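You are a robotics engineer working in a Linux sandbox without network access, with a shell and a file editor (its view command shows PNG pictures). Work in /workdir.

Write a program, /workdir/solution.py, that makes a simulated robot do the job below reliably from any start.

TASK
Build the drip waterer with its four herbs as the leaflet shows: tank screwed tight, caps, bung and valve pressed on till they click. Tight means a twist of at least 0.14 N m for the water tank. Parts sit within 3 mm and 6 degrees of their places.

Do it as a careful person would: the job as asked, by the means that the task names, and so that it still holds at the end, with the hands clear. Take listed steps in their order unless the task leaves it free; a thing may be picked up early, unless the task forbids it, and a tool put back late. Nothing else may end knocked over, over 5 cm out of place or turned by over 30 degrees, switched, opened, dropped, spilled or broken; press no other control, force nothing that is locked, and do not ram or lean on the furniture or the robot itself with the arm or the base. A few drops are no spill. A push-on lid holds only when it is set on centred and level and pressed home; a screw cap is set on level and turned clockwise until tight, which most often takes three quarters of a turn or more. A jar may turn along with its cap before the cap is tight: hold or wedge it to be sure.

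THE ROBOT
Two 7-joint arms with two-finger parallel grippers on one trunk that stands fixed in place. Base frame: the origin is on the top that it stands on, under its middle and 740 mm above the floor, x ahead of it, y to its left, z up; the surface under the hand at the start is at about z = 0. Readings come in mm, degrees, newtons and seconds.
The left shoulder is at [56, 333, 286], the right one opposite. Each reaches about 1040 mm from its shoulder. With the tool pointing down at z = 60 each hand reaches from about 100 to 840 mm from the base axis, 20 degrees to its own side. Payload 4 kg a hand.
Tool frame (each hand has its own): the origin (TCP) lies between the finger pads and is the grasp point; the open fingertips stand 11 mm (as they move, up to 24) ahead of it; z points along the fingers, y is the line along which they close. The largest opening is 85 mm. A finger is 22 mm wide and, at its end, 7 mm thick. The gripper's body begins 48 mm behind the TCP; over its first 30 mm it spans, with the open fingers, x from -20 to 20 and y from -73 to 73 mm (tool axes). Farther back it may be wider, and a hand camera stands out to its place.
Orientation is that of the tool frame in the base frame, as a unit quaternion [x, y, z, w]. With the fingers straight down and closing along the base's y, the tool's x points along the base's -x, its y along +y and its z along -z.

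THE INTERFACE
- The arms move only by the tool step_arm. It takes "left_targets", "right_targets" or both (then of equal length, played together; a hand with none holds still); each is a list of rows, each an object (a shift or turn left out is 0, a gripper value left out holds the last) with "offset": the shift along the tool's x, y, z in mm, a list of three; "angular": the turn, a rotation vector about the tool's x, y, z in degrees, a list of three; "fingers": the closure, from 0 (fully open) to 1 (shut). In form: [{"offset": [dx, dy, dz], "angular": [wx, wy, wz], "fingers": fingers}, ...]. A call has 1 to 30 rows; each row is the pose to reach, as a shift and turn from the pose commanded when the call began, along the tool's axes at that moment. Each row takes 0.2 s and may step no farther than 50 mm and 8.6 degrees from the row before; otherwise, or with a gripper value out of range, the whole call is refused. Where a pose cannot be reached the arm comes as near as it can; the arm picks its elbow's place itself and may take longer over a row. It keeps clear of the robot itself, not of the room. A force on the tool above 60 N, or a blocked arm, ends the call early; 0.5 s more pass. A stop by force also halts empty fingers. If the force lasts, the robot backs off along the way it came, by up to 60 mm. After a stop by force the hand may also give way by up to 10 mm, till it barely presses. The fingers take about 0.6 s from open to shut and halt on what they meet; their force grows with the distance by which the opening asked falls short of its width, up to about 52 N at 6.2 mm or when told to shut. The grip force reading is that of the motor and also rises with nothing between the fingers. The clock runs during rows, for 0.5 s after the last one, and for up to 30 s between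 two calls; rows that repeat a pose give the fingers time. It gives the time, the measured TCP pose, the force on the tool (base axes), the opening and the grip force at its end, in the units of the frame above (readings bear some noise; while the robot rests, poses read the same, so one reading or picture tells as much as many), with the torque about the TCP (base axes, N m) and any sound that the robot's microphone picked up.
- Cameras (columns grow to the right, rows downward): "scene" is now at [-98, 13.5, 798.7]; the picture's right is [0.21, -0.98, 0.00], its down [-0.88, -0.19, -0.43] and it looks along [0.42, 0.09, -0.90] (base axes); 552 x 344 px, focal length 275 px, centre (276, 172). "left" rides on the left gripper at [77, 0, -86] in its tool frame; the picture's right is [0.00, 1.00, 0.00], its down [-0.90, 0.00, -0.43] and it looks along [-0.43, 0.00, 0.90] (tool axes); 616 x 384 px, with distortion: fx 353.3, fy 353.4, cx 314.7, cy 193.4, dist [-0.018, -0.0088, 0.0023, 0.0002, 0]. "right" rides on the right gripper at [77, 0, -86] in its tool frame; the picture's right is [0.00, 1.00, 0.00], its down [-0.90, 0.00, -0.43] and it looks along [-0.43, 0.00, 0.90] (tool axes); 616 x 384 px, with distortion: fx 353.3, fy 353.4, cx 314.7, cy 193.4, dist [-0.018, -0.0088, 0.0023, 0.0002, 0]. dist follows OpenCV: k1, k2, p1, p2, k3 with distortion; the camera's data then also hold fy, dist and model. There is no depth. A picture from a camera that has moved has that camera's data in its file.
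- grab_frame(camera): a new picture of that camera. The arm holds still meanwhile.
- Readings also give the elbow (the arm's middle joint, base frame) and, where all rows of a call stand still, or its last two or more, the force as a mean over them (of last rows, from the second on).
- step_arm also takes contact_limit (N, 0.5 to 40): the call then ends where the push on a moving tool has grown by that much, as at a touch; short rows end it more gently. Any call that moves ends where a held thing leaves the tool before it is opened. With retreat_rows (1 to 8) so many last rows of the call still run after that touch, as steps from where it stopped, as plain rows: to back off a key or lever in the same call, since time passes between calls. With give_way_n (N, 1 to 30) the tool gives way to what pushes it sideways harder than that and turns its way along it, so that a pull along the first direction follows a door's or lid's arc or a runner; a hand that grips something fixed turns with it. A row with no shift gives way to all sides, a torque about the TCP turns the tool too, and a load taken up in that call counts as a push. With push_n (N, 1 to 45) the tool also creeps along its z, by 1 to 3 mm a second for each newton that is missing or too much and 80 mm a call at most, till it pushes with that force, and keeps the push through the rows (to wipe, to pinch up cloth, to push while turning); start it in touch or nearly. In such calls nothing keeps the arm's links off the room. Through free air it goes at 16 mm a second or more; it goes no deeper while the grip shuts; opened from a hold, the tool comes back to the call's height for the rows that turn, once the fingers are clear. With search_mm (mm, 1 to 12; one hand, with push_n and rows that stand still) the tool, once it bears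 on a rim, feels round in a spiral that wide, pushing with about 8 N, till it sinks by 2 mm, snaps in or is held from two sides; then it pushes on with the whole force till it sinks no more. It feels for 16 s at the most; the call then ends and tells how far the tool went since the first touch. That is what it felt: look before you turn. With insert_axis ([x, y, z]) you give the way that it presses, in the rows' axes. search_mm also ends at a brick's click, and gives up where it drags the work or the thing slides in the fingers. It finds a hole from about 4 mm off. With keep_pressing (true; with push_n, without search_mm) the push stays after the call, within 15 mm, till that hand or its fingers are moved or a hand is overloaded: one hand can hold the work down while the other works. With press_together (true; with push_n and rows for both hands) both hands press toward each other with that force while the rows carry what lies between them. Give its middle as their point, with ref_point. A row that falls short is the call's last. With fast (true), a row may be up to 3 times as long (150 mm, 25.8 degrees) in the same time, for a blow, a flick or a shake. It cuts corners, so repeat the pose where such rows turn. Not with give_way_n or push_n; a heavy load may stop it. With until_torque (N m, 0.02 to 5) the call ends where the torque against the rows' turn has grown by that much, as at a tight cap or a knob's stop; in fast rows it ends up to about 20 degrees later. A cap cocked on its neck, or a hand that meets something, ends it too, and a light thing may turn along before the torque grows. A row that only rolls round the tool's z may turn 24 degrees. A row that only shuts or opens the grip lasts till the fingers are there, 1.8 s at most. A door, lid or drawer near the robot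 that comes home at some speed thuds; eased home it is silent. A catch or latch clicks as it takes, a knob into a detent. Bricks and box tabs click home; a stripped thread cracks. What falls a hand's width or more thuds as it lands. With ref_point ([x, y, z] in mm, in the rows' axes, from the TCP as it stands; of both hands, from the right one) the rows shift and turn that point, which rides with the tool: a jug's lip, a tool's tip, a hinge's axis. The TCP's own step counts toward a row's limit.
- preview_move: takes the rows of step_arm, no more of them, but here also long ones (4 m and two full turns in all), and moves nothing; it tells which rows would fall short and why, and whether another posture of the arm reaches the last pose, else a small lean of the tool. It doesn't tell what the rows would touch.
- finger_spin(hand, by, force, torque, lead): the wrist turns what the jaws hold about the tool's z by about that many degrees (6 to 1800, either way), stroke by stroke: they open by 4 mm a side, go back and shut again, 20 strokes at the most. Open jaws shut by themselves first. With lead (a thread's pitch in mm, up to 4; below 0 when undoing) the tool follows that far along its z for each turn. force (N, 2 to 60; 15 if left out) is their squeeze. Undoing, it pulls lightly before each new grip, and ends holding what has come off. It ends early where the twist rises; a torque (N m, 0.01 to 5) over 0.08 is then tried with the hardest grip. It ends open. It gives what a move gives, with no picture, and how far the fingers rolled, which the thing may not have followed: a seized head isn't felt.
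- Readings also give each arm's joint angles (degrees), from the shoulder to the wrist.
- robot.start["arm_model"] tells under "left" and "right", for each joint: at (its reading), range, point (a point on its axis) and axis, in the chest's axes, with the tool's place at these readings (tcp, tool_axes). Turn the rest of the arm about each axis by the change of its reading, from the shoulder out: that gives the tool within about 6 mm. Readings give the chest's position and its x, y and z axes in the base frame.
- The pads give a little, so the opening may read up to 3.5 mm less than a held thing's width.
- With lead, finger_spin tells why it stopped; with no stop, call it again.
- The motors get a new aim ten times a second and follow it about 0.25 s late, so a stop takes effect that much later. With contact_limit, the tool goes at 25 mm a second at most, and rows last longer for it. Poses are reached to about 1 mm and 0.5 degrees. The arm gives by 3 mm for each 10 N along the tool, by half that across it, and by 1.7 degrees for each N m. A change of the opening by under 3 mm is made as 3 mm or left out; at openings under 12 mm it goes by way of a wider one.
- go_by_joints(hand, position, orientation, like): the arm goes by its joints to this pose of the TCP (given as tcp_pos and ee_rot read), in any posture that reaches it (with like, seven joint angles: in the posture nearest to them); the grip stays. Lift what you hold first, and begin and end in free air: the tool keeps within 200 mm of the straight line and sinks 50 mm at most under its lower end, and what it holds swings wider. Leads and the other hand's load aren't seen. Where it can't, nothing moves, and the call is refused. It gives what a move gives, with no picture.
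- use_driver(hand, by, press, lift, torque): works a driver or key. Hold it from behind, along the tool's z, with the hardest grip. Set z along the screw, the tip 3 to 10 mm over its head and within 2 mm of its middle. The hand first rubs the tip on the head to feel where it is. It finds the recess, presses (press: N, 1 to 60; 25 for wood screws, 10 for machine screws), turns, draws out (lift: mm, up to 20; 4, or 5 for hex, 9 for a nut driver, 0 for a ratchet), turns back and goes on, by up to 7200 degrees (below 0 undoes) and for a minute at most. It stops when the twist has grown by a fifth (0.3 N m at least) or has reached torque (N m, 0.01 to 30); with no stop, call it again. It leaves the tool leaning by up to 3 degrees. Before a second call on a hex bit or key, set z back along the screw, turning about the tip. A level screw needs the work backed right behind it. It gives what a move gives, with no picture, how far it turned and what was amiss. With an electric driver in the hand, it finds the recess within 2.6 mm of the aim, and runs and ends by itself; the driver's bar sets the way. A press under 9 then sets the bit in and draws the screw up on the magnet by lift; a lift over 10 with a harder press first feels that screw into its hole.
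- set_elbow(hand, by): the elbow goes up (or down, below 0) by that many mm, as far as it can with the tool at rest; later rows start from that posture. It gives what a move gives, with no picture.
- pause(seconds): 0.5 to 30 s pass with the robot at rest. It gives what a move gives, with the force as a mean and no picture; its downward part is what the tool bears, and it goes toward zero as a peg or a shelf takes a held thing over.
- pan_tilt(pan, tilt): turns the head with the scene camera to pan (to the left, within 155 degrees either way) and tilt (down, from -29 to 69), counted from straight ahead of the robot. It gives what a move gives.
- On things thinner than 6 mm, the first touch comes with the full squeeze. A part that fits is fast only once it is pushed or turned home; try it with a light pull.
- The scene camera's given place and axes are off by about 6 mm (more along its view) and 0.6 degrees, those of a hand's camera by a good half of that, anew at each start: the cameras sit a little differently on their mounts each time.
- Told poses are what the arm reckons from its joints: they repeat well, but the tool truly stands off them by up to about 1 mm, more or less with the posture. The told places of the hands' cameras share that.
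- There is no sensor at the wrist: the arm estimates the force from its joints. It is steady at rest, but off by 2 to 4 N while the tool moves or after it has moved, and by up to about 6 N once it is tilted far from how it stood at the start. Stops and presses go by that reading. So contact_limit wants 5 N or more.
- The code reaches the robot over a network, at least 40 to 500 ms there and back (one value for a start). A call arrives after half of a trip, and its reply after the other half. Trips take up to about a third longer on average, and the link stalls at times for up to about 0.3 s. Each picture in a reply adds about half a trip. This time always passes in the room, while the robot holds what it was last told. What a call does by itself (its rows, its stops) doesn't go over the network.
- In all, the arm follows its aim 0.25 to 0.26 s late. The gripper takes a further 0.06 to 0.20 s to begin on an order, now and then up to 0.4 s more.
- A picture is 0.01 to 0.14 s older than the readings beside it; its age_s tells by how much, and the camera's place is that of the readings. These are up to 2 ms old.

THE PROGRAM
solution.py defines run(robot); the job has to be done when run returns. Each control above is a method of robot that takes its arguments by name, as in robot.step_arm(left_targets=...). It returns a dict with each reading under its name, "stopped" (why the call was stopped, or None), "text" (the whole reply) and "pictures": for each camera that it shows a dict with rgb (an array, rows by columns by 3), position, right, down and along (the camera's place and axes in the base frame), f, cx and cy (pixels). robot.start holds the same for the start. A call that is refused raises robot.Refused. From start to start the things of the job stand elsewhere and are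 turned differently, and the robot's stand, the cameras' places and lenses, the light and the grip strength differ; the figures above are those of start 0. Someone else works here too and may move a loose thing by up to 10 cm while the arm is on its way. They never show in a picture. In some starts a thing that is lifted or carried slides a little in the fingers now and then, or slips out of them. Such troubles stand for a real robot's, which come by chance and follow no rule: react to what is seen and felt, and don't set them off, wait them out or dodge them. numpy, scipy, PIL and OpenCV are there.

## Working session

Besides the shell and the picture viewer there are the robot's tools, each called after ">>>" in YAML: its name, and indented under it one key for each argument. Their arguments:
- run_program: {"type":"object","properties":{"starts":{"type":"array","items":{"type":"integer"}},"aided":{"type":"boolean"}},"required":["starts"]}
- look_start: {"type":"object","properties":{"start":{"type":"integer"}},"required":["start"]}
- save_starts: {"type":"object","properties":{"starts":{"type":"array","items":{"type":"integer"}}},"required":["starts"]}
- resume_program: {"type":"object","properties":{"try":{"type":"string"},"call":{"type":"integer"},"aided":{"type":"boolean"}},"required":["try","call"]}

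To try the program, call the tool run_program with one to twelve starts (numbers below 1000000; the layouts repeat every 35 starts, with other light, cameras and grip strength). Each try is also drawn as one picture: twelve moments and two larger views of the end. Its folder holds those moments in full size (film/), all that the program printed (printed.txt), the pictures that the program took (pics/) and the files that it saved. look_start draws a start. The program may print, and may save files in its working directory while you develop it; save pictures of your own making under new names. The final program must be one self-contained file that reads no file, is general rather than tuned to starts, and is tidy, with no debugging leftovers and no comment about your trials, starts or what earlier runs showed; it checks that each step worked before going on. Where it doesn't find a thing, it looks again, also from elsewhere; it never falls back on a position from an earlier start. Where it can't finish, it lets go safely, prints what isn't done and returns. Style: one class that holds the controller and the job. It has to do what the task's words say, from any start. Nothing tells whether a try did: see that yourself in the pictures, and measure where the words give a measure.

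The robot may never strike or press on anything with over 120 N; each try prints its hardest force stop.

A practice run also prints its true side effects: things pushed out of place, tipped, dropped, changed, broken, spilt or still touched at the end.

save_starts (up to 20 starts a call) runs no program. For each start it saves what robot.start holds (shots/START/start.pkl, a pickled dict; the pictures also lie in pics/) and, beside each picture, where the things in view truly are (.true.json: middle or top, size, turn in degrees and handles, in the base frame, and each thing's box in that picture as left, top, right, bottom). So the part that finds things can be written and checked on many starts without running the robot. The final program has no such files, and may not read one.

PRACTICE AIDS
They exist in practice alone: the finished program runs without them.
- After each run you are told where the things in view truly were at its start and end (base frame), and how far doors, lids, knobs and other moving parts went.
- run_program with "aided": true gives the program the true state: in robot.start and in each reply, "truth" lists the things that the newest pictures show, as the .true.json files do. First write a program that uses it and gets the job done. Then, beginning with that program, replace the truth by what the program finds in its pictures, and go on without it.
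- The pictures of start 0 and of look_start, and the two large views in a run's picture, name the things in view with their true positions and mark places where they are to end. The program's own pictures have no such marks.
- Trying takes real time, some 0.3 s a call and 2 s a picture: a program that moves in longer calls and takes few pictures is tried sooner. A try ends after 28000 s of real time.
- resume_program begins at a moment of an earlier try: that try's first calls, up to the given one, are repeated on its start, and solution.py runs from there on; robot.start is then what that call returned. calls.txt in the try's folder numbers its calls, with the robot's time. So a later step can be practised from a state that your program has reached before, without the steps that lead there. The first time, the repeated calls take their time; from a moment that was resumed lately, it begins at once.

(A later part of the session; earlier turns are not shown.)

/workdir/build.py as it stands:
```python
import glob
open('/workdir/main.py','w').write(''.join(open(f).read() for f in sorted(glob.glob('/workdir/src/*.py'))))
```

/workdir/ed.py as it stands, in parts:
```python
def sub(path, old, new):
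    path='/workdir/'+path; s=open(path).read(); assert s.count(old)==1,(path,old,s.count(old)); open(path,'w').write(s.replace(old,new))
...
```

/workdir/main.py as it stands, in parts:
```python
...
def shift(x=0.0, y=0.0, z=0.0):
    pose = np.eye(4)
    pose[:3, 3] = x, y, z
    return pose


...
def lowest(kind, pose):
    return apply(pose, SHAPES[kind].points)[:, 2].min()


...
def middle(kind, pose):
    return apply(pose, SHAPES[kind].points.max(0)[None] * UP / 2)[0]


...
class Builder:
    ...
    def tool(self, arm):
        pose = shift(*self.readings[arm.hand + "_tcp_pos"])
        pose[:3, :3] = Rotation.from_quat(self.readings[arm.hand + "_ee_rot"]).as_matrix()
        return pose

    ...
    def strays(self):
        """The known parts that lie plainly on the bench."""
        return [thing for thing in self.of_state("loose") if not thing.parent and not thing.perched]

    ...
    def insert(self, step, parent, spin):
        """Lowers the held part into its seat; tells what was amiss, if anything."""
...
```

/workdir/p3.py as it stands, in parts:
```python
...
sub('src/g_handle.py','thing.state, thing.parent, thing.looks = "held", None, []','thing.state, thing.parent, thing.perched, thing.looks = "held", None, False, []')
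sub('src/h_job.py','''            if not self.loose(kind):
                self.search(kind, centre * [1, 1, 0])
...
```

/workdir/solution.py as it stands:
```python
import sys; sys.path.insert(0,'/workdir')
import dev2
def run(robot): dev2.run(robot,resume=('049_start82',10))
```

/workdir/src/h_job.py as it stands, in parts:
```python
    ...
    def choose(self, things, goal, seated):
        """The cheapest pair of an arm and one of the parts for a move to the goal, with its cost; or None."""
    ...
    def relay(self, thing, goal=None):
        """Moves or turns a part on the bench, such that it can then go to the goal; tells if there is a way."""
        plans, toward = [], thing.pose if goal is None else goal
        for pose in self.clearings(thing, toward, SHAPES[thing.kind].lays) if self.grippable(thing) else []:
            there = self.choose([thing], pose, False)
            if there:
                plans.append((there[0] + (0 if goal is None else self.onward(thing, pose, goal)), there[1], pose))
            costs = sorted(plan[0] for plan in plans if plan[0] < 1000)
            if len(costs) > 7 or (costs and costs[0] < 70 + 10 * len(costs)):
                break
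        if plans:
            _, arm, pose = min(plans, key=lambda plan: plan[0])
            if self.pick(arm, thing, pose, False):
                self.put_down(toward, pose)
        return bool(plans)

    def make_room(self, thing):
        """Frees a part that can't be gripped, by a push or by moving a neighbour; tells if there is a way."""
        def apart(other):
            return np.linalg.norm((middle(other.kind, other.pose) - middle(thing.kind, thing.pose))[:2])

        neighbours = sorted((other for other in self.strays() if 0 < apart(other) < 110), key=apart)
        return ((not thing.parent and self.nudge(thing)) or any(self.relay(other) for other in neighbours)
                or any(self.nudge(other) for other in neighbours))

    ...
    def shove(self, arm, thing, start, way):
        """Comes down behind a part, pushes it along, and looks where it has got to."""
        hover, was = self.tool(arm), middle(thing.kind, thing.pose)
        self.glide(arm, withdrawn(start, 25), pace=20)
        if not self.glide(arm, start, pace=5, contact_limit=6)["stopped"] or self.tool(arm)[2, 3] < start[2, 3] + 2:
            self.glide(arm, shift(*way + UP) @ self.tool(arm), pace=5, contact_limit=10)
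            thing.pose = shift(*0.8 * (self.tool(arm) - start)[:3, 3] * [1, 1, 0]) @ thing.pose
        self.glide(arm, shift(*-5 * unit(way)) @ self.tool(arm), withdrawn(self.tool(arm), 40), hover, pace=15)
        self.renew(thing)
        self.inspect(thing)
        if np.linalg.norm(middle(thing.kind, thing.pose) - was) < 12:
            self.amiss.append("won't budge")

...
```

```bash
cd /workdir && cat src/f_find.py src/g_handle.py
```

```text
    # ---------------------------------------------------------------------- finding

    def update(self, thing, pose):
        """Gives a thing a new pose; what sits on it goes along."""
        for child in self.things:
            if child.parent is thing:
                self.update(child, pose @ inverse(thing.pose) @ child.pose)
        thing.pose = pose

    def fit(self, view, thing, spread, frame=None, reach=3.0):
        looks = [(view, self.solids(view.arm, [thing], seeing=True))]
        return align(looks, thing.kind, thing.pose, spread, frame, reach)

    def colours(self, view, past):
        """The evidence in a picture, where it shows this kit's bay past the given things."""
        solids = self.solids(view.arm, past, seeing=True)
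        return evidence(view, open_pixels(view, solids, self.one("bench").pose))

    def find_fixture(self, kind, guess, distances, slack, swivel, past):
        """Finds a large thing within slack mm and swivel degrees of a guessed pose, looking past known things."""
        best, tools = None, []
        for _ in range(3):
            view = self.look_at(guess[:3, 3], distances, avoid=tools)
            if view:
                tools.append(self.tool(view.arm))
                maps, pose = self.colours(view, past), guess
                for room, turns in ((slack, range(-swivel, swivel + 1, 3)), (15, np.arange(-2, 2.1, 0.5))):
                    found = match(view, maps, kind, [pose @ turn(z=by) for by in turns], room, size=160)
                    pose = found.pose
                found.view = view
                best = found if best is None or found.quality > best.quality else best
                if found.quality > 0.5 and found.shown > 0.8:
                    break
        if best is None or best.quality < 0.25:
            raise RuntimeError(f"the {kind} wasn't found")
        return best

    def find_leaflet(self, pose):
        """Finds the leaflet near a guessed pose, from a picture of each of its ends."""
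        views = (self.look_at(end, (540, 620)) for end in apply(pose, grid([0], [-140, 140], [0])))
        looks = [(view, self.colours(view, [])["paper"]) for view in views if view]
        for pitch, swivel in ((12, 2), (2.5, 0.5)):
            steps = grid(*np.outer([pitch, pitch, swivel], range(-9, 10)))
            poses = pose @ np.array([twist([x, y, 0, 0, 0, by]) for x, y, by in steps])
            scores = sum(leaflet_edges(*look, poses, gap) for look in looks for gap in (pitch, 2 * pitch))
            pose = poses[np.argmax(scores)]
        if np.max(scores) < 0.4:
            raise RuntimeError("the leaflet wasn't found")
        return pose

    def find_base(self, centre):
        """Sweeps the bench outward from a point till the base shows, and gives its pose but for quarter turns."""
        for view in self.sweep(self.bay_cells(), centre, (520, 600)):
            maps = self.colours(view, self.of_state("loose"))
            for place in patches(view, maps, "base")[:2]:
                found = recognise(view, maps, "base", *place[:2], 70)
                if found.shown > 0.7 and found.quality > 0.5:
                    return found.pose
        raise RuntimeError("the base wasn't found")

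    def measure_base(self):
        """Measures the base from close by, and tells its sides apart by the drain hole."""
        base, tools, holes = self.one("base"), [], np.zeros(4)
        for _ in range(4):
            view = self.look_at(base.pose[:3, 3] + 25 * UP, (280, 340), avoid=tools)
            if view:
                tools.append(self.tool(view.arm))
                fit = self.fit(view, base, [8, 8, 0, 0, 0, 3], reach=12)
                if fit.support > 0.45:
                    base.pose, solids = fit.pose, self.solids(view.arm, [base], seeing=True)
                    turns = [base.pose @ turn(z=by) for by in (0, 90, 180, 270)]
                    holes += [hollow(view, solids, pose @ DRAIN @ shift(z=28.5), 5.9) for pose in turns]
                    if np.diff(np.sort(holes))[-1] > 0.25:
                        base.pose = turns[np.argmax(holes)]
                        return
        raise RuntimeError("the base's drain wasn't found")

    def find_rack(self, guess):
        """Finds the rack, and with it the post that stands in it."""
        found = self.find_fixture("rack", guess, (400, 480), 110, 9, [self.one("rack")])
        rack = self.one("rack") or self.add("rack", found.pose, "fixed")
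        self.update(rack, found.pose)
        if not self.one("post"):
            self.add("post", rack.pose @ POST_IN_RACK, "loose").parent = rack
        self.update(rack, self.fit(found.view, rack, [3, 3, 0, 0, 0, 1], reach=4).pose)

    def strays(self):
        """The known parts that lie plainly on the bench."""
        return [thing for thing in self.of_state("loose") if not thing.parent and not thing.perched]

    def remember(self, view, thing):
        thing.looks = [(view, self.solids(view.arm, [thing], seeing=True))] + [
            look for look in thing.looks if look[0] is not view][:2]

    def spot(self, view, sure=None):
        """Brings the list of loose parts, but for a sure one, up to date with a picture; the better view counts."""
        known = [thing for thing in self.strays() if thing is not sure]
        maps, eye = self.colours(view, known), view.camera[:3, 3]
        known = [thing for thing in known if framed(view, project(view, middle(thing.kind, thing.pose)[None]), 0)[0]]
        for thing in known:
            seen = match(view, maps, thing.kind, [thing.pose], 0)
            thing.shown = seen.shown
            if 2.5 * seen.quality > seen.shown < 0.7:  # the bit that shows mustn't be taken for something else
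                erase(view, maps, thing.kind, thing.pose)
        placed = [thing.kind for thing in self.things if thing.parent]
        kinds = [kind for kind, form in SHAPES.items() if form.count > placed.count(kind)]
        for found in sightings(view, maps, kinds, [(thing.kind, middle(thing.kind, thing.pose)) for thing in known]):
            body = gather([(found.pose, piece) for piece in SHAPES[found.kind].pieces])
            there = [thing for thing in self.strays()
                     if gaps(middle(thing.kind, thing.pose)[None, None], np.zeros(1), body).min() < 8]
            distance = np.linalg.norm(middle(found.kind, found.pose) - eye) / found.shown ** 3
            for thing in there:
                thing.shown = 0
            if all(distance / found.quality < 1.2 * old.range / old.quality and old is not sure for old in there):
                same = next((thing for thing in there if thing.kind == found.kind), None)
                same = same or self.add(found.kind, found.pose, "loose")
                same.pose, same.range, same.quality = same_turn(same, found.pose), distance, found.quality
                self.forget(*(thing for thing in there if thing is not same))
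                self.remember(view, same)
        self.forget(*(thing for thing in known if thing.shown > 0.8
                      and np.linalg.norm(thing.pose[:3, 3] - eye) < max(330, 0.9 * thing.range)
                      and self.fit(view, thing, [2, 2, 0, 0, 0, 3], reach=3).support < 0.7))

    def loose(self, kind):
        return [thing for thing in self.of_state("loose") if thing.kind == kind]

    def missing(self, kind):
        return sum(thing.kind == kind for thing in self.things) < SHAPES[kind].count

    def unexplained(self, view):
        """The evidence in a picture but for the known parts, with the base and the rack taken as ground."""
        base, rack, bench = (self.one(kind) for kind in ("base", "rack", "bench"))
        valid, beside = (open_pixels(view, self.solids(view.arm, past, seeing=True), bench.pose)
                         for past in ([base, rack], [rack]))
        return evidence(view, valid, valid & ~beside)

    def examine(self, kind, place):
        """Looks from two sides at what may be a part that has fallen onto or against something."""
        looks, maps, tools = [], [], []
        for _ in range(3):
            view = self.look_at(place, (240, 300), avoid=tools) if len(looks) < 2 else None
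            if view:
                tools.append(self.tool(view.arm))
                self.spot(view)
                if not self.missing(kind):
                    return
                colours = self.unexplained(view)
                if match(view, colours, kind, tumbled(kind, place, 30), SHAPES[kind].size + 15).quality > 0.3:
                    looks.append((view, self.solids(view.arm, [self.one("base")], seeing=True)))
                    maps.append(colours)
        if len(looks) == 2:
            fit = perch(looks, maps, kind, place)
            self.note(f"perched {middle(kind, fit.pose)} {angle(fit.pose[:3, 2], UP):.0f} support {fit.support:.2f}")
            if fit.support > 0.66:
                thing = self.add(kind, fit.pose, "loose")
                thing.perched, thing.looks, thing.range = fit.perched, looks, 300.0

    def search(self, kind, centre):
        """Sweeps the bench outward from a point till all parts of this kind are known."""
        for thing in self.strays():
            thing.range = 1000.0
        for distances in ((400, 480), (330, 380)):
            tried = []
            for view in self.sweep(np.vstack([self.bay_cells(), self.bay_cells(level=25)]), centre, distances):
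                self.spot(view)
                maps = self.unexplained(view)
                for place in patches(view, maps, kind):
                    found = match(view, maps, kind, tumbled(kind, place + 16 * UP, 30), SHAPES[kind].size + 15)
                    place = middle(kind, found.pose)
                    if self.missing(kind) and found.quality > 0.4 and all(cdist([place], [old]) > 40 for old in tried):
                        tried.append(place)
                        self.examine(kind, place)
                if not self.missing(kind):
                    return

    def survey(self):
        """Finds the bench, what stands on it and all parts, keeping above whatever isn't seen yet."""
        self.find_bench()
        bench = self.one("bench")
        tall, low = (self.add(kind, bench.pose, "unseen") for kind in ("tall things", "low things"))
        for arm in self.arms.values():
            self.glide(arm, shift(z=max(0, 370 - self.tool(arm)[2, 3])) @ self.tool(arm), opening=85)
        leaflet = self.find_leaflet(bench.pose @ LEAFLET_ON_BENCH)
        self.add("leaflet", leaflet, "fixed")
        self.forget(tall)
        self.find_rack(bench.pose @ RACK_ON_BENCH)
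        low.pose = shift(z=-80) @ bench.pose
        self.add("base", self.find_base(leaflet[:3, 3] - [240, 30, 0]), "fixed")
        self.measure_base()
        for view in self.sweep(self.bay_cells(), self.one("base").pose[:3, 3], (430, 520)):
            self.spot(view)
            if all(sum(part.quality > 0.6 for part in self.loose(kind)) >= SHAPES[kind].count for kind in SHAPES):
                break
        self.forget(low)

    def confirm(self, view, thing):
        """Measures a loose part from close by; tells whether it is still there."""
        if thing.parent:
            fit = self.fit(view, thing, [3, 3, 0, 0, 0, 0.3], reach=8)
            if fit.support > SEEN:
                thing.pose = fit.pose
            elif thing.parent.kind == "rack":
                self.find_rack(thing.parent.pose)
            else:
                self.forget(thing)
            return fit.support > SEEN
        self.remember(view, thing)
        if thing.perched:
            flipped = thing.pose @ shift(*2 * middle(thing.kind, np.eye(4))) @ UNDERSIDE
            fits = [align(thing.looks, thing.kind, pose, [2, 2, 2, 4, 4, 4]) for pose in (thing.pose, flipped)]
            thing.pose = max(fits, key=lambda fit: fit.support + favour(thing.looks, thing.kind, fit.pose)).pose
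            if self.fit(view, thing, [1, 1, 1, 1, 1, 1]).support < 0.4:
                self.forget(thing)
            return any(thing is each for each in self.things)
        maps = self.colours(view, self.strays())
        fit = settle(thing.looks, maps, thing.kind, thing.pose)
        if fit.support > 0.75 and thing.kind != "tank":  # a tank's long sides fit anywhere along them
            thing.pose, thing.range = same_turn(thing, fit.pose), np.linalg.norm((fit.pose - view.camera)[:3, 3])
            self.spot(view, thing)
            return True
        self.spot(view)
        if any(thing is each for each in self.things):
            fit = settle(thing.looks, maps, thing.kind, thing.pose)
            if fit.support > 0.4:
                thing.pose = same_turn(thing, fit.pose)
                return True
            self.forget(thing)
        return False

    def inspect(self, thing):
        """Goes to a part and measures it anew; a cap is seen end on, as its ends look alike from the side."""
        along = thing.pose[:3, 2] if thing.kind == "cap" else UP
        view, thing.inspected = self.look_at(middle(thing.kind, thing.pose), (240, 300), along=along), True
        if view:
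            self.confirm(view, thing)

    # --------------------------------------------------------------------- handling

    def tipping(self, kind, goal):
        """The move by which a seat gives way when a part is pressed on: under a cap, the cross tips."""
        out = unit((goal - self.one("base").pose)[:3, 3] * [1, 1, 0]) * (kind == "cap")
        return np.r_[6 * out, 11 * np.cross(UP, out)]

    def pressing(self, kind, goal):
        """The same as a motion of the whole room, with some to spare."""
        at = shift(*goal[:3, 3])
        return at @ twist(1.2 * self.tipping(kind, goal)) @ shift(z=-15 * (kind == "cap")) @ inverse(at)

    def descents(self, arm, width, ends, rise, solids, slant=False, then=np.eye(4)):
        """Postures for coming down to any of the tool poses round a part, with the opening to use."""
        found = None
        for opening, extra in ((width + 15, 0), (width + 7, 6)):
            hands = self.hand_balls(opening), self.hand_balls(width)
            more = self.options(arm, withdrawn(ends, rise, slant), ends, hands, solids, then=then)
            if more:
                more.cost, more.opening = more.cost + extra, np.full(len(more.cost), opening)
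                found = join([found, more])
            if found and found.cost.min() < 6:
                break
        return found

    def plan(self, arm, thing, goal, seated, now=False):
        """Ways for an arm to pick a part up such that it can then set it down at the goal."""
        kind, pose, solids = thing.kind, thing.pose, self.solids(arm, [thing], now=now)
        form, then, slants, ways = SHAPES[kind], self.pressing(kind, goal) if seated else np.eye(4), [], []
        for lean, roll in itertools.product([0] if seated and kind == "tank" else range(-165, 181, 15), (0, 15, 30)):
            froms, tos = spun(kind, pose, lean, roll), spun(kind, goal, lean, roll if goal is pose else 0)
            if len(froms) and len(tos):
                tilt = max(angle((poses[0] @ pointing(0, lean))[:3, 2], -UP) for poses in (froms, tos))
                if tilt < angle(pose[:3, 2], goal[:3, 2]) + (47 if seated else 65):
                    blind = 22 * seated * np.exp(-((lean + 52) / 28) ** 2)  # the fingers would hide the seat
                    slants.append((tilt / 3 + roll + blind, lean, froms, tos))
        for grasp in form.grasps[:1 if seated else None]:
            for cost, lean, froms, tos in sorted(slants, key=lambda each: each[0]):
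                if any(way.cost.min() < cost + 8 for way in ways):
                    break
                high = seated or kind == "cross"  # held any lower, the cross's arms wedge on the fingers
                floor = (UP, form.reach, form.ledge) if high else above_ground(kind, tos[0])
                grip, share = hold(kind, grasp, lean, [above_ground(kind, froms[0]), floor])
                picks = share > 0.3 and self.descents(arm, grasp[2], froms @ grip, HOVER, solids, not thing.parent)
                places = picks and self.descents(arm, grasp[2], tos @ grip, 50, solids, then=then)
                if places:
                    onward = (self.duration(picks.joints, places.joints) + places.cost).min(1)
                    picks.cost += cost + onward + 25 * (1 - share)
                    for bump in thing.bumps:
                        picks.cost += 40 * (angle((froms @ grip)[picks.index, :3, 0], bump[:3, 0]) < 20)
                    picks.spins, picks.grips = inverse(pose) @ froms[picks.index], np.tile(grip, (len(onward), 1, 1))
                    picks.widths = np.full(len(onward), grasp[2])
                    ways.append(picks)
            if ways:
                break
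        return join(ways)

    def reach(self, arm, ways):
        if not ways:
            return None
        ways.cost += self.duration(self.joints(arm), ways.joints)[0]
        return self.travel(arm, ways)

    def pick(self, arm, thing, goal, seated):
        """Looks at a part from close by and lifts it; tells whether it is then in the hand."""
        self.engage(arm)
        ways = self.plan(arm, thing, goal, seated, now=True)
        if ways:
            ways.cost += 5 * thing.misses[arm.hand] * self.random.random(len(ways.cost))
        best = self.reach(arm, ways)
        thing.misses[arm.hand] += PATIENCE if best is None else 1
        if best is None:
            return False
        width = ways.widths[best]
        if self.opening(arm) < width + 25:
            self.set_fingers(arm, 85)
        hover, view = self.tool(arm), self.picture(arm)
        if not self.confirm(view, thing):
            return False
        end = thing.pose @ ways.spins[best] @ ways.grips[best]
        high, lower, low = (withdrawn(end, HOVER - way, not thing.parent) for way in (0, 10, 20))
        off = untwist(inverse(hover) @ high)
        room = self.hand_gaps(end[None], self.hand_balls(ways.opening[best]), self.solids(arm, [thing]))
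        if np.linalg.norm(off[:3]) > 20 or np.linalg.norm(off[3:]) > 12 or room.min() < -0.5:
            return False
        self.glide(arm, lower, low, opening=ways.opening[best])
        if not self.glide(arm, end, pace=15, contact_limit=8)["stopped"] or self.tool(arm)[2, 3] < end[2, 3] + 1.5:
            self.set_fingers(arm, width - SHAPES[thing.kind].squeeze)
            if abs(self.opening(arm) - width + 0.5) < 2.2:
                rest = untwist(inverse(self.tool(arm)) @ end) * [1, 0, 1, 0, 1, 0]
                self.held = Record(arm=arm, thing=thing, width=width, grip=twist(rest) @ inverse(ways.grips[best]),
                                   origin=(thing.pose, thing.parent))
                thing.state, thing.parent, thing.perched, thing.bumps = "held", None, False, []
            else:
                self.set_fingers(arm, ways.opening[best])
        else:
            thing.bumps.append(end)
        self.glide(arm, high, pace=15)
        return bool(self.held)

    def carry(self, goal, rise, onto=None):
        """Brings the held part to rise above the goal; tells the part's turn there and how far to open.

        It is best if the thing that it goes onto is in sight, and if the jaws lie along the axis that it tips about.
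        """
        arm, thing, grip = self.held.arm, self.held.thing, self.held.grip
        self.engage(arm)
        poses = spun(thing.kind, goal, np.degrees(np.arctan2(grip[2, 0], -grip[2, 2])))
        then = self.pressing(thing.kind, goal) if onto else np.eye(4)
        ways = self.descents(arm, self.held.width, poses @ inverse(grip), rise, self.solids(arm), then=then)
        if ways and onto:
            points = apply(onto.pose, SHAPES[onto.kind].points[::5])
            shown = in_sight(shift(z=rise) @ poses @ inverse(grip), points, self.held.width)
            askew = np.abs(poses[:, :3, 1] @ unit(self.tipping(thing.kind, goal)[:3]))
            ways.cost += 20 * (askew + np.exp(-shown / 0.1))[ways.index]
        best = self.reach(arm, ways)
        return None if best is None else (inverse(goal) @ poses[ways.index[best]], ways.opening[best])

    def fit_held(self, view, grip, spread):
        """Fits the held part, starting from a pose in the tool."""
        tool, thing = self.tool(self.held.arm), self.held.thing
        thing.pose = tool @ grip
        return self.fit(view, thing, spread, tool @ shift(z=fingertip(self.held.width) - 12))

    def measure_held(self, view):
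        """Measures how the part lies in the fingers; tells whether it has slid, which has to fit clearly better."""
        held, tool = self.held, self.tool(self.held.arm)
        stayed = self.fit_held(view, held.grip, [0.8, 0.8, 0.5, 0.3, 0.6, 0.3])
        starts = [shift(z=z) for z in range(-8, 13, 4)] + [shift(x=x) for x in (-8, -4, 4, 8)]
        fits = [self.fit_held(view, start @ held.grip, [3, 0.8, 3, 0.3, 4, 0.3]) for start in starts]
        pads = inverse(tool @ shift(z=fingertip(held.width) - 12))
        slides = np.array([untwist(pads @ fit.pose @ inverse(pads @ tool @ held.grip)) for fit in fits])
        scores = [fit.support for fit in fits] - 0.015 * np.linalg.norm(slides * np.repeat([1, 0.7], 3), axis=1)
        slid = stayed.support < 0.72 and max(scores) > max(stayed.support + 0.05, 0.4)
        if slid or stayed.support > 0.48:
            held.grip = inverse(tool) @ (fits[np.argmax(scores)] if slid else stayed).pose
        held.thing.pose = tool @ held.grip
        return slid

    def let_go(self, arm, opening, rise):
        self.held = None
        self.set_fingers(arm, opening)
        self.glide(arm, shift(z=rise) @ self.tool(arm), pace=12)

    def put_down(self, toward, *chosen):
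        """Sets the held part on the bench: at a chosen pose, or else at a clearing, if need be on its end."""
        arm, thing = self.held.arm, self.held.thing
        spare = (self.clearings(thing, toward, tilts) for tilts in (SHAPES[thing.kind].lays, [0]))
        for goal in itertools.chain(chosen, *spare):
            there = self.carry(goal, 50)
            if there:
                self.measure_held(self.picture(arm))
                end = goal @ there[0] @ inverse(self.held.grip)
                self.glide(arm, shift(z=10) @ end, shift(z=-1) @ end, pace=10, contact_limit=5)
                thing.pose = goal
                self.renew(thing)
                self.let_go(arm, there[1], HOVER)
                return
        raise RuntimeError(f"there is no place to put the {thing.kind} down")
```

```bash
cd /workdir && cat dev2.py && cat rp.py && cat t100.py && cat lg.sh && ls runs/051_start82 | head -30 && wc -l runs/051_start82/log.txt
```

```text
"""dev harness: logs estimates against truth, saves states for resuming"""
from main import *
import main, pickle, os, sys, time, traceback
from rec import Rec
np.set_printoptions(precision=1,suppress=True,linewidth=220)
NAMES={'waterer base':'base','square post':'post','pipe cross':'cross','potted herb':'herb','dripper':'dripper','tank strainer':'strainer','tank lid':'lid','dripper cap':'cap','water tank':'tank','drain bung':'bung','air valve':'valve'}
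def truth_list(r):
    T=r.get('truth') or []
    return T['things'] if isinstance(T,dict) else T
class Dev(Builder):
    truth={}
    def picture(s,arm=None):
        v=Builder.picture(s,arm); s.truth={'truth':s.robot.last.get('truth')}; v.n=s.robot.n; return v
    def true(s,kind,near):
        T=[t for t in truth_list(s.truth) if NAMES.get(t['name'])==kind]
        return min(T,key=lambda t:np.linalg.norm(np.array(t['centre'])-near)) if T else None
    def fit(s,view,thing,spread,frame=None,reach=3.0):
        f=Builder.fit(s,view,thing,spread,frame,reach); who=sys._getframe(1).f_code.co_name
        c=middle(thing.kind,f.pose); t=s.true(thing.kind,c)
        pickle.dump(Record(n=view.n,who=who,kind=thing.kind,state=thing.state,pose=thing.pose,spread=spread,frame=frame,reach=reach,fit=f,solids=s.solids(view.arm,[thing],seeing=True),camera=view.camera,hand=view.arm.hand,tool=s.tool(view.arm),opening=s.opening(view.arm),true=t),FF); FF.flush()
        if who!='fit_held' or spread[0]<1: print(f'  [{view.n}] {who} {thing.kind} sup {f.support:.2f} n {f.count} ch',f.change,'at',c,'err',t and (c-t['centre']),t and (t['yaw'],t['tilt']))
        return f
    def measure_held(s,view):
        g=s.held.grip; r=Builder.measure_held(s,view); th=s.held.thing; c=middle(th.kind,th.pose); t=s.true(th.kind,c)
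        print(f'  [{view.n}] held {th.kind}','SLID' if r else 'slide',untwist(s.held.grip@inverse(g)),'err',t and (c-t['centre']),t and t['tilt']); return r
    def note(s,text):
        r=s.readings; h=(s.held.arm.hand if s.held else s.lasthand); print('   ',text,'| t',r['time_s'],h,r[h+'_tcp_pos'],'F',r[h+'_wrist_force'],'M',r[h+'_moment'],'o',r[h+'_opening'])
    def pick(s,arm,thing,goal,seated):
        s.lastkind=thing.kind; print('  pick',arm.hand,thing.kind,middle(thing.kind,thing.pose),'seated' if seated else ('to',goal[:3,3],goal[:3,2])); r=Builder.pick(s,arm,thing,goal,seated)
        print('   picked',r,'o',s.opening(arm),'tilt %.0f'%angle(s.tool(arm)[:3,2],-UP)); return r
    def find_bench(b):
        Builder.find_bench(b); b.command('pan_tilt',pan=0,tilt=-29); b.robot.grab_frame(camera='scene')
    def search(b,kind,centre):
        print('  search',kind,centre,'call',b.robot.n); b.sought=[]; Builder.search(b,kind,centre); t=b.things[-1]; c=middle(t.kind,t.pose); T=b.true(kind,c)
        if b.missing(kind): print('  NOT FOUND',kind,b.robot.n,'seen',b.sought[-1:]); r=(kind,'unfound',b.sought[-1:])
        else: print('  FOUND',t.kind,c,round(angle(t.pose[:3,2],UP)),'perched' if t.perched else '','true',T and (T['centre'],T['tilt']),b.robot.n); r=(kind,T and (T['centre'][2],T['tilt']),'P'*t.perched)
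        b.drops=getattr(b,'drops',[])+[r]
    def spot(b,view,sure=None):
        Builder.spot(b,view,sure)
        for t in truth_list(b.truth):
            k=NAMES.get(t['name'])
            if k and hasattr(b,'sought') and all(np.linalg.norm(middle(k,x.pose)-t['centre'])>12 for x in b.things if x.kind==k): b.sought.append((k,t['centre'],t['tilt'],view.n))
    def confirm(b,view,t):
        r=Builder.confirm(b,view,t); c=middle(t.kind,t.pose); T=b.true(t.kind,c); print('  confirm',view.n,r,t.kind,c,round(angle(t.pose[:3,2],UP)),t.pose[:2,2],T and (T['centre'],T['tilt'])); return r
    def examine(b,kind,place): print('  examine',kind,place,b.robot.n); Builder.examine(b,kind,place)
    def achieve(b,step):
        try: Builder.achieve(b,step)
        except LookupError: traceback.print_exc(limit=-2,file=sys.stdout); raise
    def survey(b):
        Builder.survey(b); print('things',[(t.kind,round(float(t.quality),2)) for t in b.things if t.quality<0.6],len(b.things),'bench',b.one('bench').pose[:2,3]-b.one('post').pose[:2,3])
    def shove(s,arm,t,st,way): print(f'  nudge {t.kind} {arm.hand} {middle(t.kind,t.pose)[:2].round()} by {way[:2].round()} tool {st[:3,2].round(1)}'); return Builder.shove(s,arm,t,st,way)
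    def engage(s,arm):
        s.lasthand=arm.hand; return Builder.engage(s,arm)
    def install(s,step):
        n=next(k for k,x in enumerate(STEPS) if x is step)
        print('==',n,step.kind,'call',s.robot.n,'t',s.readings['time_s'],'cpu %.0f'%time.process_time())
        if not os.path.exists(f'state{n}.pkl'):
            d={k:v for k,v in vars(s).items() if k not in('robot','truth')}; d['readings']={k:v for k,v in s.readings.items() if k!='pictures'}
            d['lost']=[]; keep=[t.looks for t in s.things]
            for t in s.things: t.looks=[]
            pickle.dump((d,s.robot.n),open(f'state{n}.pkl','wb'))
            for t,l in zip(s.things,keep): t.looks=l
        s.reached=n; return Builder.install(s,step)
    def back_off(s):
        print('  DROP',s.lastkind,'tool',s.tool(s.fumbled.arm)[:3,3],'call',s.robot.n,'dt %.1f'%(s.readings['time_s']-s.lifted),'base',s.one('base').pose[:2,3]); Builder.back_off(s)
    def set_fingers(s,arm,opening):
        r=Builder.set_fingers(s,arm,opening)
        if sys._getframe(1).f_code.co_name=='pick': s.lifted=s.readings['time_s']
        return r
    def verdict(b):
        p=b.one('base').pose[:3,3]; b.command('pan_tilt',pan=float(np.degrees(np.arctan2(p[1],p[0]+120))),tilt=55); T=truth_list(b.robot.grab_frame(camera='scene'))
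        b.command('pan_tilt',pan=0,tilt=-29); [b.robot.grab_frame(camera=c) for c in ('scene','left','right')]
        base=[t for t in T if NAMES.get(t['name'])=='base']
        if not base: return 'no truth'
        B=shift(*base[0]['centre'][:2])@turn(z=base[0]['yaw']); Z=dict(bung=31,herb=58,post=91,cross=169,dripper=168,cap=189,tank=228,strainer=276,lid=299,valve=317); bad=[]; worst=0
        for t in T:
            k=NAMES.get(t['name'])
            if k in Z:
                c=apply(inverse(B),np.array([t['centre']]))[0]; r=np.abs(c[:2])-58*(k in('herb','dripper','cap')) if k!='bung' else np.array([np.linalg.norm(c[:2])-78,0])
                e=np.linalg.norm(np.r_[r,c[2]-Z[k]]); worst=max(worst,e)
                if e>2.9 or t['tilt']>4: bad.append((k,np.r_[r,c[2]-Z[k]].round(1).tolist(),t['tilt']))
                if k=='cross': bad.append(('turn',round((t['yaw']-base[0]['yaw']+45)%90-45)))
        return f'{len(T)} worst {worst:.1f} {bad}'
def run(robot,resume=None,last=99,Dev=Dev):
    global FF
    FF=open('fits.pkl','wb'); out=sys.stdout; sys.stdout=open('log.txt','w',buffering=1); ok=False; b=Dev.__new__(Dev); b.reached=-1; err=''
    try:
        if resume:
            d,n=pickle.load(open(f'/workdir/runs/{resume[0]}/state{resume[1]}.pkl','rb')); b.amiss=[]; b.lost=[]; b.fumbled=None; vars(b).update(d); [vars(t).setdefault(k,v) for t in b.things for k,v in dict(perched=False,inspected=False,bumps=[]).items()]; b.robot=Rec(robot); b.robot.n=b.robot.n0=n; first=resume[1]
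            pickle.dump(n,open('first_call.pkl','wb'))
        else:
            b.__init__(Rec(robot)); first=0
        ok=b.work(STEPS[first:last]); err=b.verdict() if ok else ''
    except Exception as e:
        traceback.print_exc(file=sys.stdout); err=repr(e)[:200]
    sys.stdout=out; print('ok' if ok else 'FAILED',b.reached,err,getattr(b,'drops',''))
"""replays a logged run from a saved state, offline"""
from vt import *
import dev2, os, sys
def load(run,n):
    d,k=pickle.load(open(f'runs/{run}/state{n}.pkl','rb')); b=dev2.Dev.__new__(dev2.Dev); vars(b).update(d); r=rec.Replay('runs/'+run)
    f=f'runs/{run}/first_call.pkl'; r.n=k-(pickle.load(open(f,'rb')) if os.path.exists(f) else 0); b.__class__=Builder; b.lost=[]; b.fumbled=None; b.amiss=[]; [vars(t).setdefault(k,v) for t in b.things for k,v in dict(perched=False,inspected=False,bumps=[]).items()]; b.robot=r; return b
def goal_of(b,n): s=STEPS[n]; return shift(z=s.drop)@b.one(s.parent).pose@s.seat
def show(b,view,out='tmp/a.png'):
    cv2.imwrite(out,draw(view,[(t.kind,t.pose) for t in b.of_state('loose')],b.solids(view.arm,b.of_state('loose'),seeing=True),crop=False,size=(1232,768)))
from rp import *
b=load('049_start82',10); goal=goal_of(b,10); print(goal[:3,3],[(t.kind,middle(t.kind,t.pose)[:2].round().tolist()) for t in b.strays()])
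t=b.add('dripper',resting('dripper',86,0,577.5,-282.5),'loose')
for arm in b.arms.values():
    w=b.plan(arm,t,goal,True); print(arm.hand,w and w.cost.min())
for k,pose in enumerate(b.clearings(t,goal,(86,))):
    c=b.choose([t],pose,False); print(middle('dripper',pose)[:2],pose[:2,2].round(),c and (round(c[0]),c[1].hand),round(b.onward(t,pose,goal)))
    if k>14: break
#!/bin/bash
# lg.sh run from to
awk -v a="$2" -v b="$3" '/^== /{n=$2} n>=a&&n<=b' runs/$1/log.txt | grep -v "the force on the tool changed by as much" | sed -E 's/ M \[[^]]*\]//; s/  +/ /g; s/\[ /[/g' | cut -c1-${4:-150}
calls.txt
film
film.png
first_call.pkl
fits.pkl
log.pkl
log.txt
pics
printed.txt
solution.py
state10.pkl
506 runs/051_start82/log.txt
```

```bash
cd /workdir && ./lg.sh 051_start82 10 11 170 | head -70; cat rec.py
```

```text
== 10 dripper call 422 t 756.2 cpu 1
 search dripper [355.5 -1.6 0. ] call 422
 examine dripper [466.2 -253.5 22.2] 427
 perched [497.1 -222.2 7.9] 86 support 0.99 | t 781.6 left [451.5, -145.8, 190.7] F [-0.1, -0.4, 1.3] o 85.2
 FOUND dripper [497.1 -222.2 7.9] 86 perched true ([496.0, -222.0, 6.0], 86) 434
 [436] confirm dripper sup 1.00 n 34 ch [-0.3 0.1 -0.2 -0. -0. 0. ] at [496.9 -222. 6.9] err [0.9 0. 0.9] (161.0, 86)
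 confirm 436 True dripper [497.1 -222.1 7.1] 84 [0.3 0.9] ([496.0, -222.0, 6.0], 86)
 nudge dripper left [497. -222.] by [4. -30.] tool [0. 0. -1.]
 [445] confirm dripper sup 0.90 n 41 ch [-0.2 -0. -0.1 0. 0. -0.3] at [496.4 -249. 6.4] err [1.4 0. 0.4] (159.0, 86)
 confirm 445 True dripper [496.5 -248.9 6.5] 83 [0.4 0.9] ([495.0, -249.0, 6.0], 86)
 pick right dripper [496.5 -248.9 6.5] ('to', array([328.4, -157.5, 4.3]), array([-1. , 0. , 0.1]))
 [462] confirm dripper sup 0.71 n 55 ch [1.3 -0.2 -0.2 -1.4 0.4 -3.1] at [497.4 -249.8 5.8] err [2.4 -0.8 -0.2] (159.0, 86)
 confirm 462 True dripper [496.1 -249.6 5.9] 87 [-0.4 -0.9] ([495.0, -249.0, 6.0], 86)
 picked False o 85.0 tilt 40
 nudge dripper right [496. -250.] by [-23. -55.] tool [-0. 0. -1.]
 [472] confirm dripper sup 0.76 n 21 ch [0.4 0.2 0. -0.1 0. 0.8] at [481.8 -292.8 6.8] err [-10.2 11.2 0.8] (-177.0, 86)
 confirm 472 True dripper [481.3 -293. 6.8] 88 [-0.3 -1. ] ([492.0, -304.0, 6.0], 86)
 nudge valve right [497. -316.] by [59. 8.] tool [0.3 0. -0.9]
 confirm 482 False valve [544.9 -309.6 8.7] 90 [-0.9 -0.4] None
 pick right valve [527.7 -350.2 8.7] ('to', array([590. , -382.5, 8.7]), array([1., 0., 0.]))
 confirm 484 True valve [528.2 -349.6 8.7] 90 [-1. -0.2] None
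 picked True o 17.6 tilt 0
 [492] fit_held valve sup 0.96 n 76 ch [-0.3 -0.1 -0.2 0. -0.5 0. ] at [602.9 -382.8 58.4] err None None
 [492] held valve slide [-0.1 -0.1 -0.2 0. -0.5 0. ] err None None
 pick right dripper [555.6 -317. 6.2] ('to', array([551.6, -282.5, 4.3]), array([1. , 0. , 0.1]))
 confirm 498 True dripper [554. -316.1 6.2] 86 [0.5 0.9] ([554.0, -316.0, 6.0], 85)
 picked True o 14.8 tilt 4
 [504] fit_held dripper sup 1.00 n 81 ch [-0.3 -0.2 0.1 0. 0.1 -0.4] at [577.6 -283.3 55.4] err [-0.4 -0.3 -0.6] (-101.0, 85)
 [504] held dripper slide [-0.3 -0.2 0.1 0. 0.1 -0.4] err [-0.4 -0.3 -0.6] 85
 pick right dripper [577.5 -282.5 6.2] ('to', array([551.6, -282.5, 4.3]), array([1. , 0. , 0.1]))
 confirm 512 True dripper [577.4 -286. 6.2] 86 [1. -0.1] ([577.0, -285.0, 6.0], 85)
 picked True o 14.8 tilt 4
 [518] fit_held dripper sup 0.96 n 49 ch [-0.5 -0. -0. -0. -0.3 0. ] at [577.2 -282.2 55.8] err [-0.8 -0.2 0.8] (-93.0, 85)
 [518] held dripper slide [-0.5 -0. -0. -0. -0.3 0. ] err [-0.8 -0.2 0.8] 85
 pick right dripper [577.5 -282.5 6.2] ('to', array([551.6, -282.5, 4.3]), array([1. , 0. , 0.1]))
 confirm 524 True dripper [577.4 -279.6 6.2] 86 [1. 0.1] ([577.0, -279.0, 6.0], 85)
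 picked True o 14.8 tilt 4
 [530] fit_held dripper sup 0.90 n 48 ch [-1.2 -0.1 -0.2 0. 0.3 0.1] at [576.3 -281.1 55.8] err [-0.7 -0.1 -0.2] (-100.0, 86)
 [530] held dripper slide [-1.3 -0.1 -0.2 0. 0.3 0.1] err [-0.7 -0.1 -0.2] 86
 pick right dripper [577.5 -282.5 6.2] ('to', array([551.6, -282.5, 4.3]), array([1. , 0. , 0.1]))
 confirm 536 True dripper [577.9 -285. 6.2] 86 [1. -0.] ([578.0, -284.0, 6.0], 85)
 picked True o 14.8 tilt 4
 [542] fit_held dripper sup 0.90 n 48 ch [-1.2 0.1 -0.3 -0. -0.4 -0.1] at [576. -282.9 56.7] err [-0. 0.1 0.7] (-95.0, 85)
 [542] held dripper slide [-1.1 0.1 -0.3 -0. -0.4 -0.1] err [-0. 0.1 0.7] 85
 pick right dripper [577.5 -282.5 6.2] ('to', array([551.6, -282.5, 4.3]), array([1. , 0. , 0.1]))
 confirm 548 True dripper [577.7 -280.3 6.2] 86 [1. 0.] ([578.0, -279.0, 6.0], 85)
 picked True o 14.4 tilt 4
 [554] fit_held dripper sup 0.98 n 44 ch [-0.6 -0. -0.1 0. 0. 0.1] at [577.2 -282.8 56.2] err [-0.8 -0.8 0.2] (-107.0, 85)
 [554] held dripper slide [-0.6 -0. -0.1 0. 0. 0.1] err [-0.8 -0.8 0.2] 85
 pick right dripper [577.5 -282.5 6.2] ('to', array([551.6, -282.5, 4.3]), array([1. , 0. , 0.1]))
 confirm 560 True dripper [578. -282.8 6.2] 86 [1. 0.] ([578.0, -282.0, 6.0], 86)
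 picked True o 14.4 tilt 4
 [566] fit_held dripper sup 0.91 n 44 ch [-1.4 -0.1 -0.2 0. 0.2 0.2] at [576.4 -282.4 56.5] err [-0.6 -0.4 0.5] (-107.0, 86)
 [566] held dripper slide [-1.4 -0.1 -0.2 0. 0.2 0.2] err [-0.6 -0.4 0.5] 86
Trying again, as no dripper could be picked up.
== 10 dripper call 569 t 1155.5 cpu 135
 pick right dripper [577.5 -282.5 6.2] ('to', array([551.6, -282.5, 4.3]), array([1. , 0. , 0.1]))
 confirm 572 True dripper [577.9 -282.8 6.2] 86 [1. -0.] ([578.0, -282.0, 6.0], 86)
 picked True o 14.4 tilt 4
 [578] fit_held dripper sup 0.91 n 43 ch [-0.6 -0.1 0. -0. 0.1 0.2] at [577. -282.4 56.1] err [0. -0.4 0.1] (-107.0, 85)
 [578] held dripper slide [-0.6 -0.1 0. -0. 0.1 0.2] err [0. -0.4 0.1] 85
 pick right dripper [577.5 -282.5 6.2] ('to', array([551.6, -282.5, 4.3]), array([1. , 0. , 0.1]))
 confirm 584 True dripper [577.9 -283. 6.2] 86 [1. -0.] ([578.0, -282.0, 6.0], 86)
 picked True o 14.8 tilt 4
 [590] fit_held dripper sup 0.98 n 52 ch [-1. -0.3 -0.1 0. 0.3 0.2] at [576.8 -281.8 56.1] err [-0.2 0.2 0.1] (-107.0, 86)
 [590] held dripper slide [-1.1 -0.3 -0.1 0. 0.3 0.2] err [-0.2 0.2 0.1] 86
 pick right dripper [577.5 -282.5 6.2] ('to', array([551.6, -282.5, 4.3]), array([1. , 0. , 0.1]))
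 confirm 596 True dripper [577.6 -283. 6.2] 86 [1. -0.] ([578.0, -282.0, 6.0], 86)
 picked True o 14.4 tilt 4
 [602] fit_held dripper sup 0.93 n 42 ch [-0.7 -0.2 -0.1 0. 0.1 0.1] at [576.8 -282.5 55.9] err [-0.2 -0.5 -0.1] (-105.0, 86)
"""records all calls and replies for offline replay"""
import pickle, time
class Rec:
    def __init__(s,robot,verbose=False):
        s._r=robot; s.start=robot.start; s.Refused=robot.Refused; s._f=open('log.pkl','wb'); pickle.dump(robot.start,s._f); s.n=0; s.verbose=verbose
    def __getattr__(s,name):
        def call(**k):
            s.n+=1
            try: r=getattr(s._r,name)(**k)
            except s.Refused as e:
                pickle.dump((name,k,str(e)),s._f); s._f.flush(); print('   REFUSED',name,str(e)[:200]); raise
            pickle.dump((name,k,r),s._f); s._f.flush(); s.last=r
            std=('stops so far','left joints','right joints','time_s','left_','right_','chest','head')
            if name!='grab_frame':
                for l in r['text'].split('\n'):
                    if l and not l.startswith(std): print(f'   [{s.n}]',l[:260])
            return r
        return call
def read(path):
    out=[]
    with open(path+'/log.pkl','rb') as f:
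        while True:
            try: out.append(pickle.load(f))
            except EOFError: return out[0],out[1:]
class Replay:
    class Refused(Exception): pass
    class End(BaseException): pass
    def __init__(s,path): s.start,s.L=read(path); s.n=0
    def __getattr__(s,name):
        def call(**k):
            if s.n>=len(s.L) or s.L[s.n][0]!=name: raise s.End(f'{s.n} {name}')
            r=s.L[s.n][2]; s.n+=1
            if isinstance(r,str): raise s.Refused(r)
            return r
        return call
```

```bash
cd /workdir && cat ed.py && python3 - <<'E'
from ed import *
sub('src/h_job.py','''        neighbours = sorted((other for other in self.strays() if 0 < apart(other) < 110), key=apart)
''','''        thing.inspected = False
        neighbours = sorted((other for other in self.strays() if 0 < apart(other) < 110), key=apart)
''')
sub('src/h_job.py','''            thing.pose = shift(*0.8 * (self.tool(arm) - start)[:3, 3] * [1, 1, 0]) @ thing.pose
''','''            thing.pose = shift(*0.8 * (self.tool(arm) - start)[:3, 3] * [1, 1, 0]) @ thing.pose
            thing.perched &= lowest(thing.kind, thing.pose) > 4
''')
sub('src/h_job.py','''            there = self.choose([thing], pose, False)
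            if there:
''','''            there = np.abs(pose - thing.pose)[:3].max() > (40 if goal is None else 0) and self.choose([thing], pose, False)
            if there:
''')
E
grep -n "there = np.abs" src/h_job.py | awk '{print length($0)}'
```

```text
def sub(path, old, new):
    path='/workdir/'+path; s=open(path).read(); assert s.count(old)==1,(path,old,s.count(old)); open(path,'w').write(s.replace(old,new))
def between(path, a, b, new):
    path='/workdir/'+path; s=open(path).read(); i=s.index(a); j=s.index(b,i) if b else len(s); open(path,'w').write(s[:i]+new+s[j:])
126
```

```bash
cd /workdir && python3 - <<'E'
from ed import *
sub('src/h_job.py','''            there = np.abs(pose - thing.pose)[:3].max() > (40 if goal is None else 0) and self.choose([thing], pose, False)
''','''            idle = goal is None and np.linalg.norm(middle(thing.kind, pose) - middle(thing.kind, thing.pose)) < 40
            there = not idle and self.choose([thing], pose, False)
''')
E
python3 build.py && printf "import sys; sys.path.insert(0,'/workdir')\nimport dev2\ndef run(robot): dev2.run(robot,resume=('049_start82',10))\n" > solution.py
```

```text
(no output)
```

>>> resume_program:
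  try: "049_start82"
  call: 422
  aided: true

```text
start 82: the program ran to its end; ended at 1481 s after 333 calls; force stops 0; side effects: none; picture: runs/052_start82/film.png
truly, at the start (base frame, mm): waterer base middle [294.0, 54.0, 22.0], turned -89.0 degrees; square post middle [462.0, -255.0, 79.0], turned -90.0 degrees; pipe cross middle [252.0, 316.0, 21.0], turned -28.0 degrees; potted herb middle [22.0, -205.0, 42.0], turned -167.0 degrees; dripper middle [263.0, -170.0, 6.0], turned -22.0 degrees; potted herb middle [207.0, -101.0, 42.0], turned -4.0 degrees; dripper middle [496.0, -222.0, 6.0], turned 161.0 degrees; potted herb middle [362.0, -101.0, 42.0], turned 166.0 degrees; dripper middle [352.0, -304.0, 6.0], turned -178.0 degrees; potted herb middle [59.0, -97.0, 42.0], turned -8.0 degrees; dripper middle [359.0, -231.0, 6.0], turned 15.0 degrees; tank strainer middle [396.0, 326.0, 16.0], turned -84.0 degrees; tank lid middle [415.0, 219.0, 15.0], turned -98.0 degrees; dripper cap middle [350.0, -410.0, 10.0], turned -7.0 degrees; dripper cap middle [210.0, -280.0, 10.0], turned 56.0 degrees; dripper cap middle [269.0, -246.0, 10.0], turned 90.0 degrees
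truly, at the end (base frame, mm): 
ok 18 16 worst 2.0 [('turn', 0)] [('dripper', (6.0, 86), '')]
```

```bash
cd /workdir && ./lg.sh 052_start82 10 10 150 | head -30; ./lg.sh 052_start82 17 18 150 | head -40
```

```text
== 10 dripper call 422 t 756.2 cpu 0
 search dripper [355.5 -1.6 0. ] call 422
 examine dripper [465.6 -258.9 22.2] 427
 FOUND dripper [496.6 -225.2 6.2] 86 true ([496.0, -222.0, 6.0], 86) 441
 confirm 443 True dripper [496.8 -224.4 6.2] 86 [0.4 0.9] ([496.0, -222.0, 6.0], 86)
 nudge dripper left [497. -224.] by [4. -30.] tool [-0. -0. -1.]
 confirm 452 True dripper [496.4 -250.3 6.2] 86 [0.4 0.9] ([496.0, -249.0, 6.0], 86)
 nudge dripper left [496. -250.] by [8. -59.] tool [-0. -0.3 -0.9]
 confirm 463 True dripper [491. -301.8 6.2] 86 [0.4 0.9] ([491.0, -302.0, 6.0], 86)
 nudge dripper right [491. -302.] by [55. 23.] tool [-0.3 0. -0.9]
 confirm 487 True dripper [531.8 -293.4 6.2] 86 [-0.1 1. ] ([533.0, -293.0, 6.0], 86)
 pick right dripper [531.8 -293.4 6.2] seated
 confirm 489 True dripper [532.5 -293.2 6.2] 86 [-0.1 1. ] ([533.0, -293.0, 6.0], 86)
 picked True o 14.4 tilt 11
 [498] fit_held dripper sup 0.97 n 79 ch [0.2 -0.1 0.5 0.1 -0.1 -0.3] at [355.1 -1.3 229.3] err [-0.9 0.7 -0.7] (77.0, 1)
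 [498] held dripper slide [0.2 -0.1 0.5 0.1 -0.1 -0.3] err [-0.9 0.7 -0.7] 1
 [498] locate cross sup 0.91 n 247 ch [-1.3 -1.5 0.1 -0.6 -0.5 0.3] at [294.3 53. 169.1] err [0.3 -1. 0.1] (2.0, 0)
 left 12.5 | t 928.4 right [364.9, -20.2, 207.8] F [1.7, -4.1, 2.3] o 14.8
 [503] sits dripper sup 0.72 n 29 ch [-0.3 0. -2.1 -0.9 -0.1 0. ] at [354.2 -2.8 165.6] err [0.2 -0.8 -2.4] (81.0, 0)
== 17 lid call 690 t 1377.1 cpu 95
 pick left lid [416.5 219.4 15. ] seated
 confirm 694 True lid [416.8 220. 15. ] 0 [0. 0.] ([415.0, 219.0, 15.0], 0)
 picked True o 22.0 tilt 0
 [703] fit_held lid sup 0.86 n 116 ch [0.1 0.1 -0.3 -0. 0. -0. ] at [295.7 54. 326.5] err [0.7 0. 0.5] (-82.0, 0)
 [703] held lid slide [0.1 0.1 -0.3 -0. 0. -0. ] err [0.7 0. 0.5] 0
 [703] locate strainer sup 0.91 n 34 ch [-0.8 -1.3 -0.2 0. -0.1 0. ] at [295.2 53.3 275.8] err [0.2 -0.7 -0.2] (-52.0, 0)
 left 0.2 | t 1401.0 left [295.2, 52.5, 328.5] F [1.1, 3.1, 6.3] o 22.0
 [708] sits lid sup 1.00 n 86 ch [-0.1 -0.1 0.2 -0.3 -0.8 0. ] at [295.1 53.2 299.7] err [0.1 0.2 0.7] (-82.0, 0)
== 18 valve call 708 t 1404.5 cpu 98
 pick right valve [507.8 -334.1 8.7] seated
 confirm 722 True valve [508.6 -335.1 8.7] 90 [-1. -0.3] ([508.0, -334.0, 9.0], 90)
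 picked True o 17.6 tilt 15
 [733] fit_held valve sup 1.00 n 43 ch [0.1 0.1 0.3 -0. -0.2 0. ] at [294.8 53.5 346.6] err [-0.2 0.5 -0.4] (-174.0, 1)
 [733] held valve slide [0.1 0.1 0.3 -0. -0.2 0. ] err [-0.2 0.5 -0.4] 1
 [733] locate lid sup 0.77 n 96 ch [-1.3 2.5 0.2 0.9 0.6 0. ] at [293.9 55.8 299.7] err [-1.1 2.8 0.7] (-82.0, 0)
 left 6.1 | t 1454.6 right [299.8, 36.1, 339.4] F [1.6, -2.8, 2.8] o 17.6
 pushed, left 5.0 | t 1456.4 right [299.8, 35.6, 338.1] F [0.5, -3.7, 10.9] o 17.6
 pressed 20 | t 1460.1 right [299.2, 35.4, 336.5] F [1.4, -1.7, 19.9] o 17.6
 [739] heard: snap
 pressed 27 | t 1461.9 right [299.8, 35.4, 331.6] F [2.5, -2.8, 25.2] o 17.6
 eased | t 1463.7 right [299.9, 35.6, 332.4] F [2.4, -2.1, 6.6] o 17.6
 [743] sits valve sup 1.00 n 45 ch [-0. -0.3 -0.5 -0.2 -0. 0. ] at [293.9 55.5 317. ] err [-0.1 1.5 0. ] (-174.0, 0)
```

```bash
cd /workdir && grep "^== 1[78]" runs/049_start111/log.txt; cat > solution.py <<'E'
import sys; sys.path.insert(0,'/workdir')
import dev2
def run(robot): dev2.run(robot,resume=('049_start111',18))
E
```

```text
== 17 lid call 488 t 983.4 cpu 103
== 18 valve call 506 t 1012.4 cpu 106
```

>>> resume_program:
  try: "049_start111"
  call: 536
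  aided: true

```text
start 111: the program ran to its end; ended at 1546 s after 278 calls; force stops 0; side effects: none; picture: runs/053_start111/film.png
truly, at the start (base frame, mm): waterer base middle [274.0, -312.0, 22.0], turned 0.0 degrees; square post middle [462.0, -655.0, 79.0], turned -90.0 degrees; pipe cross middle [197.0, -88.0, 21.0], turned 88.0 degrees; potted herb middle [168.0, -490.0, 42.0], turned -36.0 degrees; dripper middle [171.0, -695.0, 6.0], turned 106.0 degrees; potted herb middle [185.0, -600.0, 42.0], turned -90.0 degrees; potted herb middle [45.0, -670.0, 42.0], turned 132.0 degrees; dripper middle [332.0, -550.0, 6.0], turned -116.0 degrees; potted herb middle [296.0, -662.0, 42.0], turned 49.0 degrees; dripper middle [378.0, -813.0, 6.0], turned 20.0 degrees; tank strainer middle [516.0, -70.0, 16.0], turned -37.0 degrees; tank lid middle [438.0, -248.0, 15.0], turned -148.0 degrees; dripper cap middle [596.0, -664.0, 10.0], turned -165.0 degrees; dripper cap middle [327.0, -795.0, 10.0], turned -52.0 degrees; dripper cap middle [274.0, -475.0, 10.0], turned -165.0 degrees; dripper cap middle [243.0, -546.0, 10.0], turned -62.0 degrees
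truly, at the end (base frame, mm): tank strainer middle [275.0, -311.0, 276.0], turned -53.0 degrees; tank lid middle [275.0, -311.0, 299.0], turned -147.0 degrees
FAILED 18  [('dripper', (6.0, 85), ''), ('valve', 'unfound', [('valve', [275.0, -311.0, 318.0], 2, 612)])]
```

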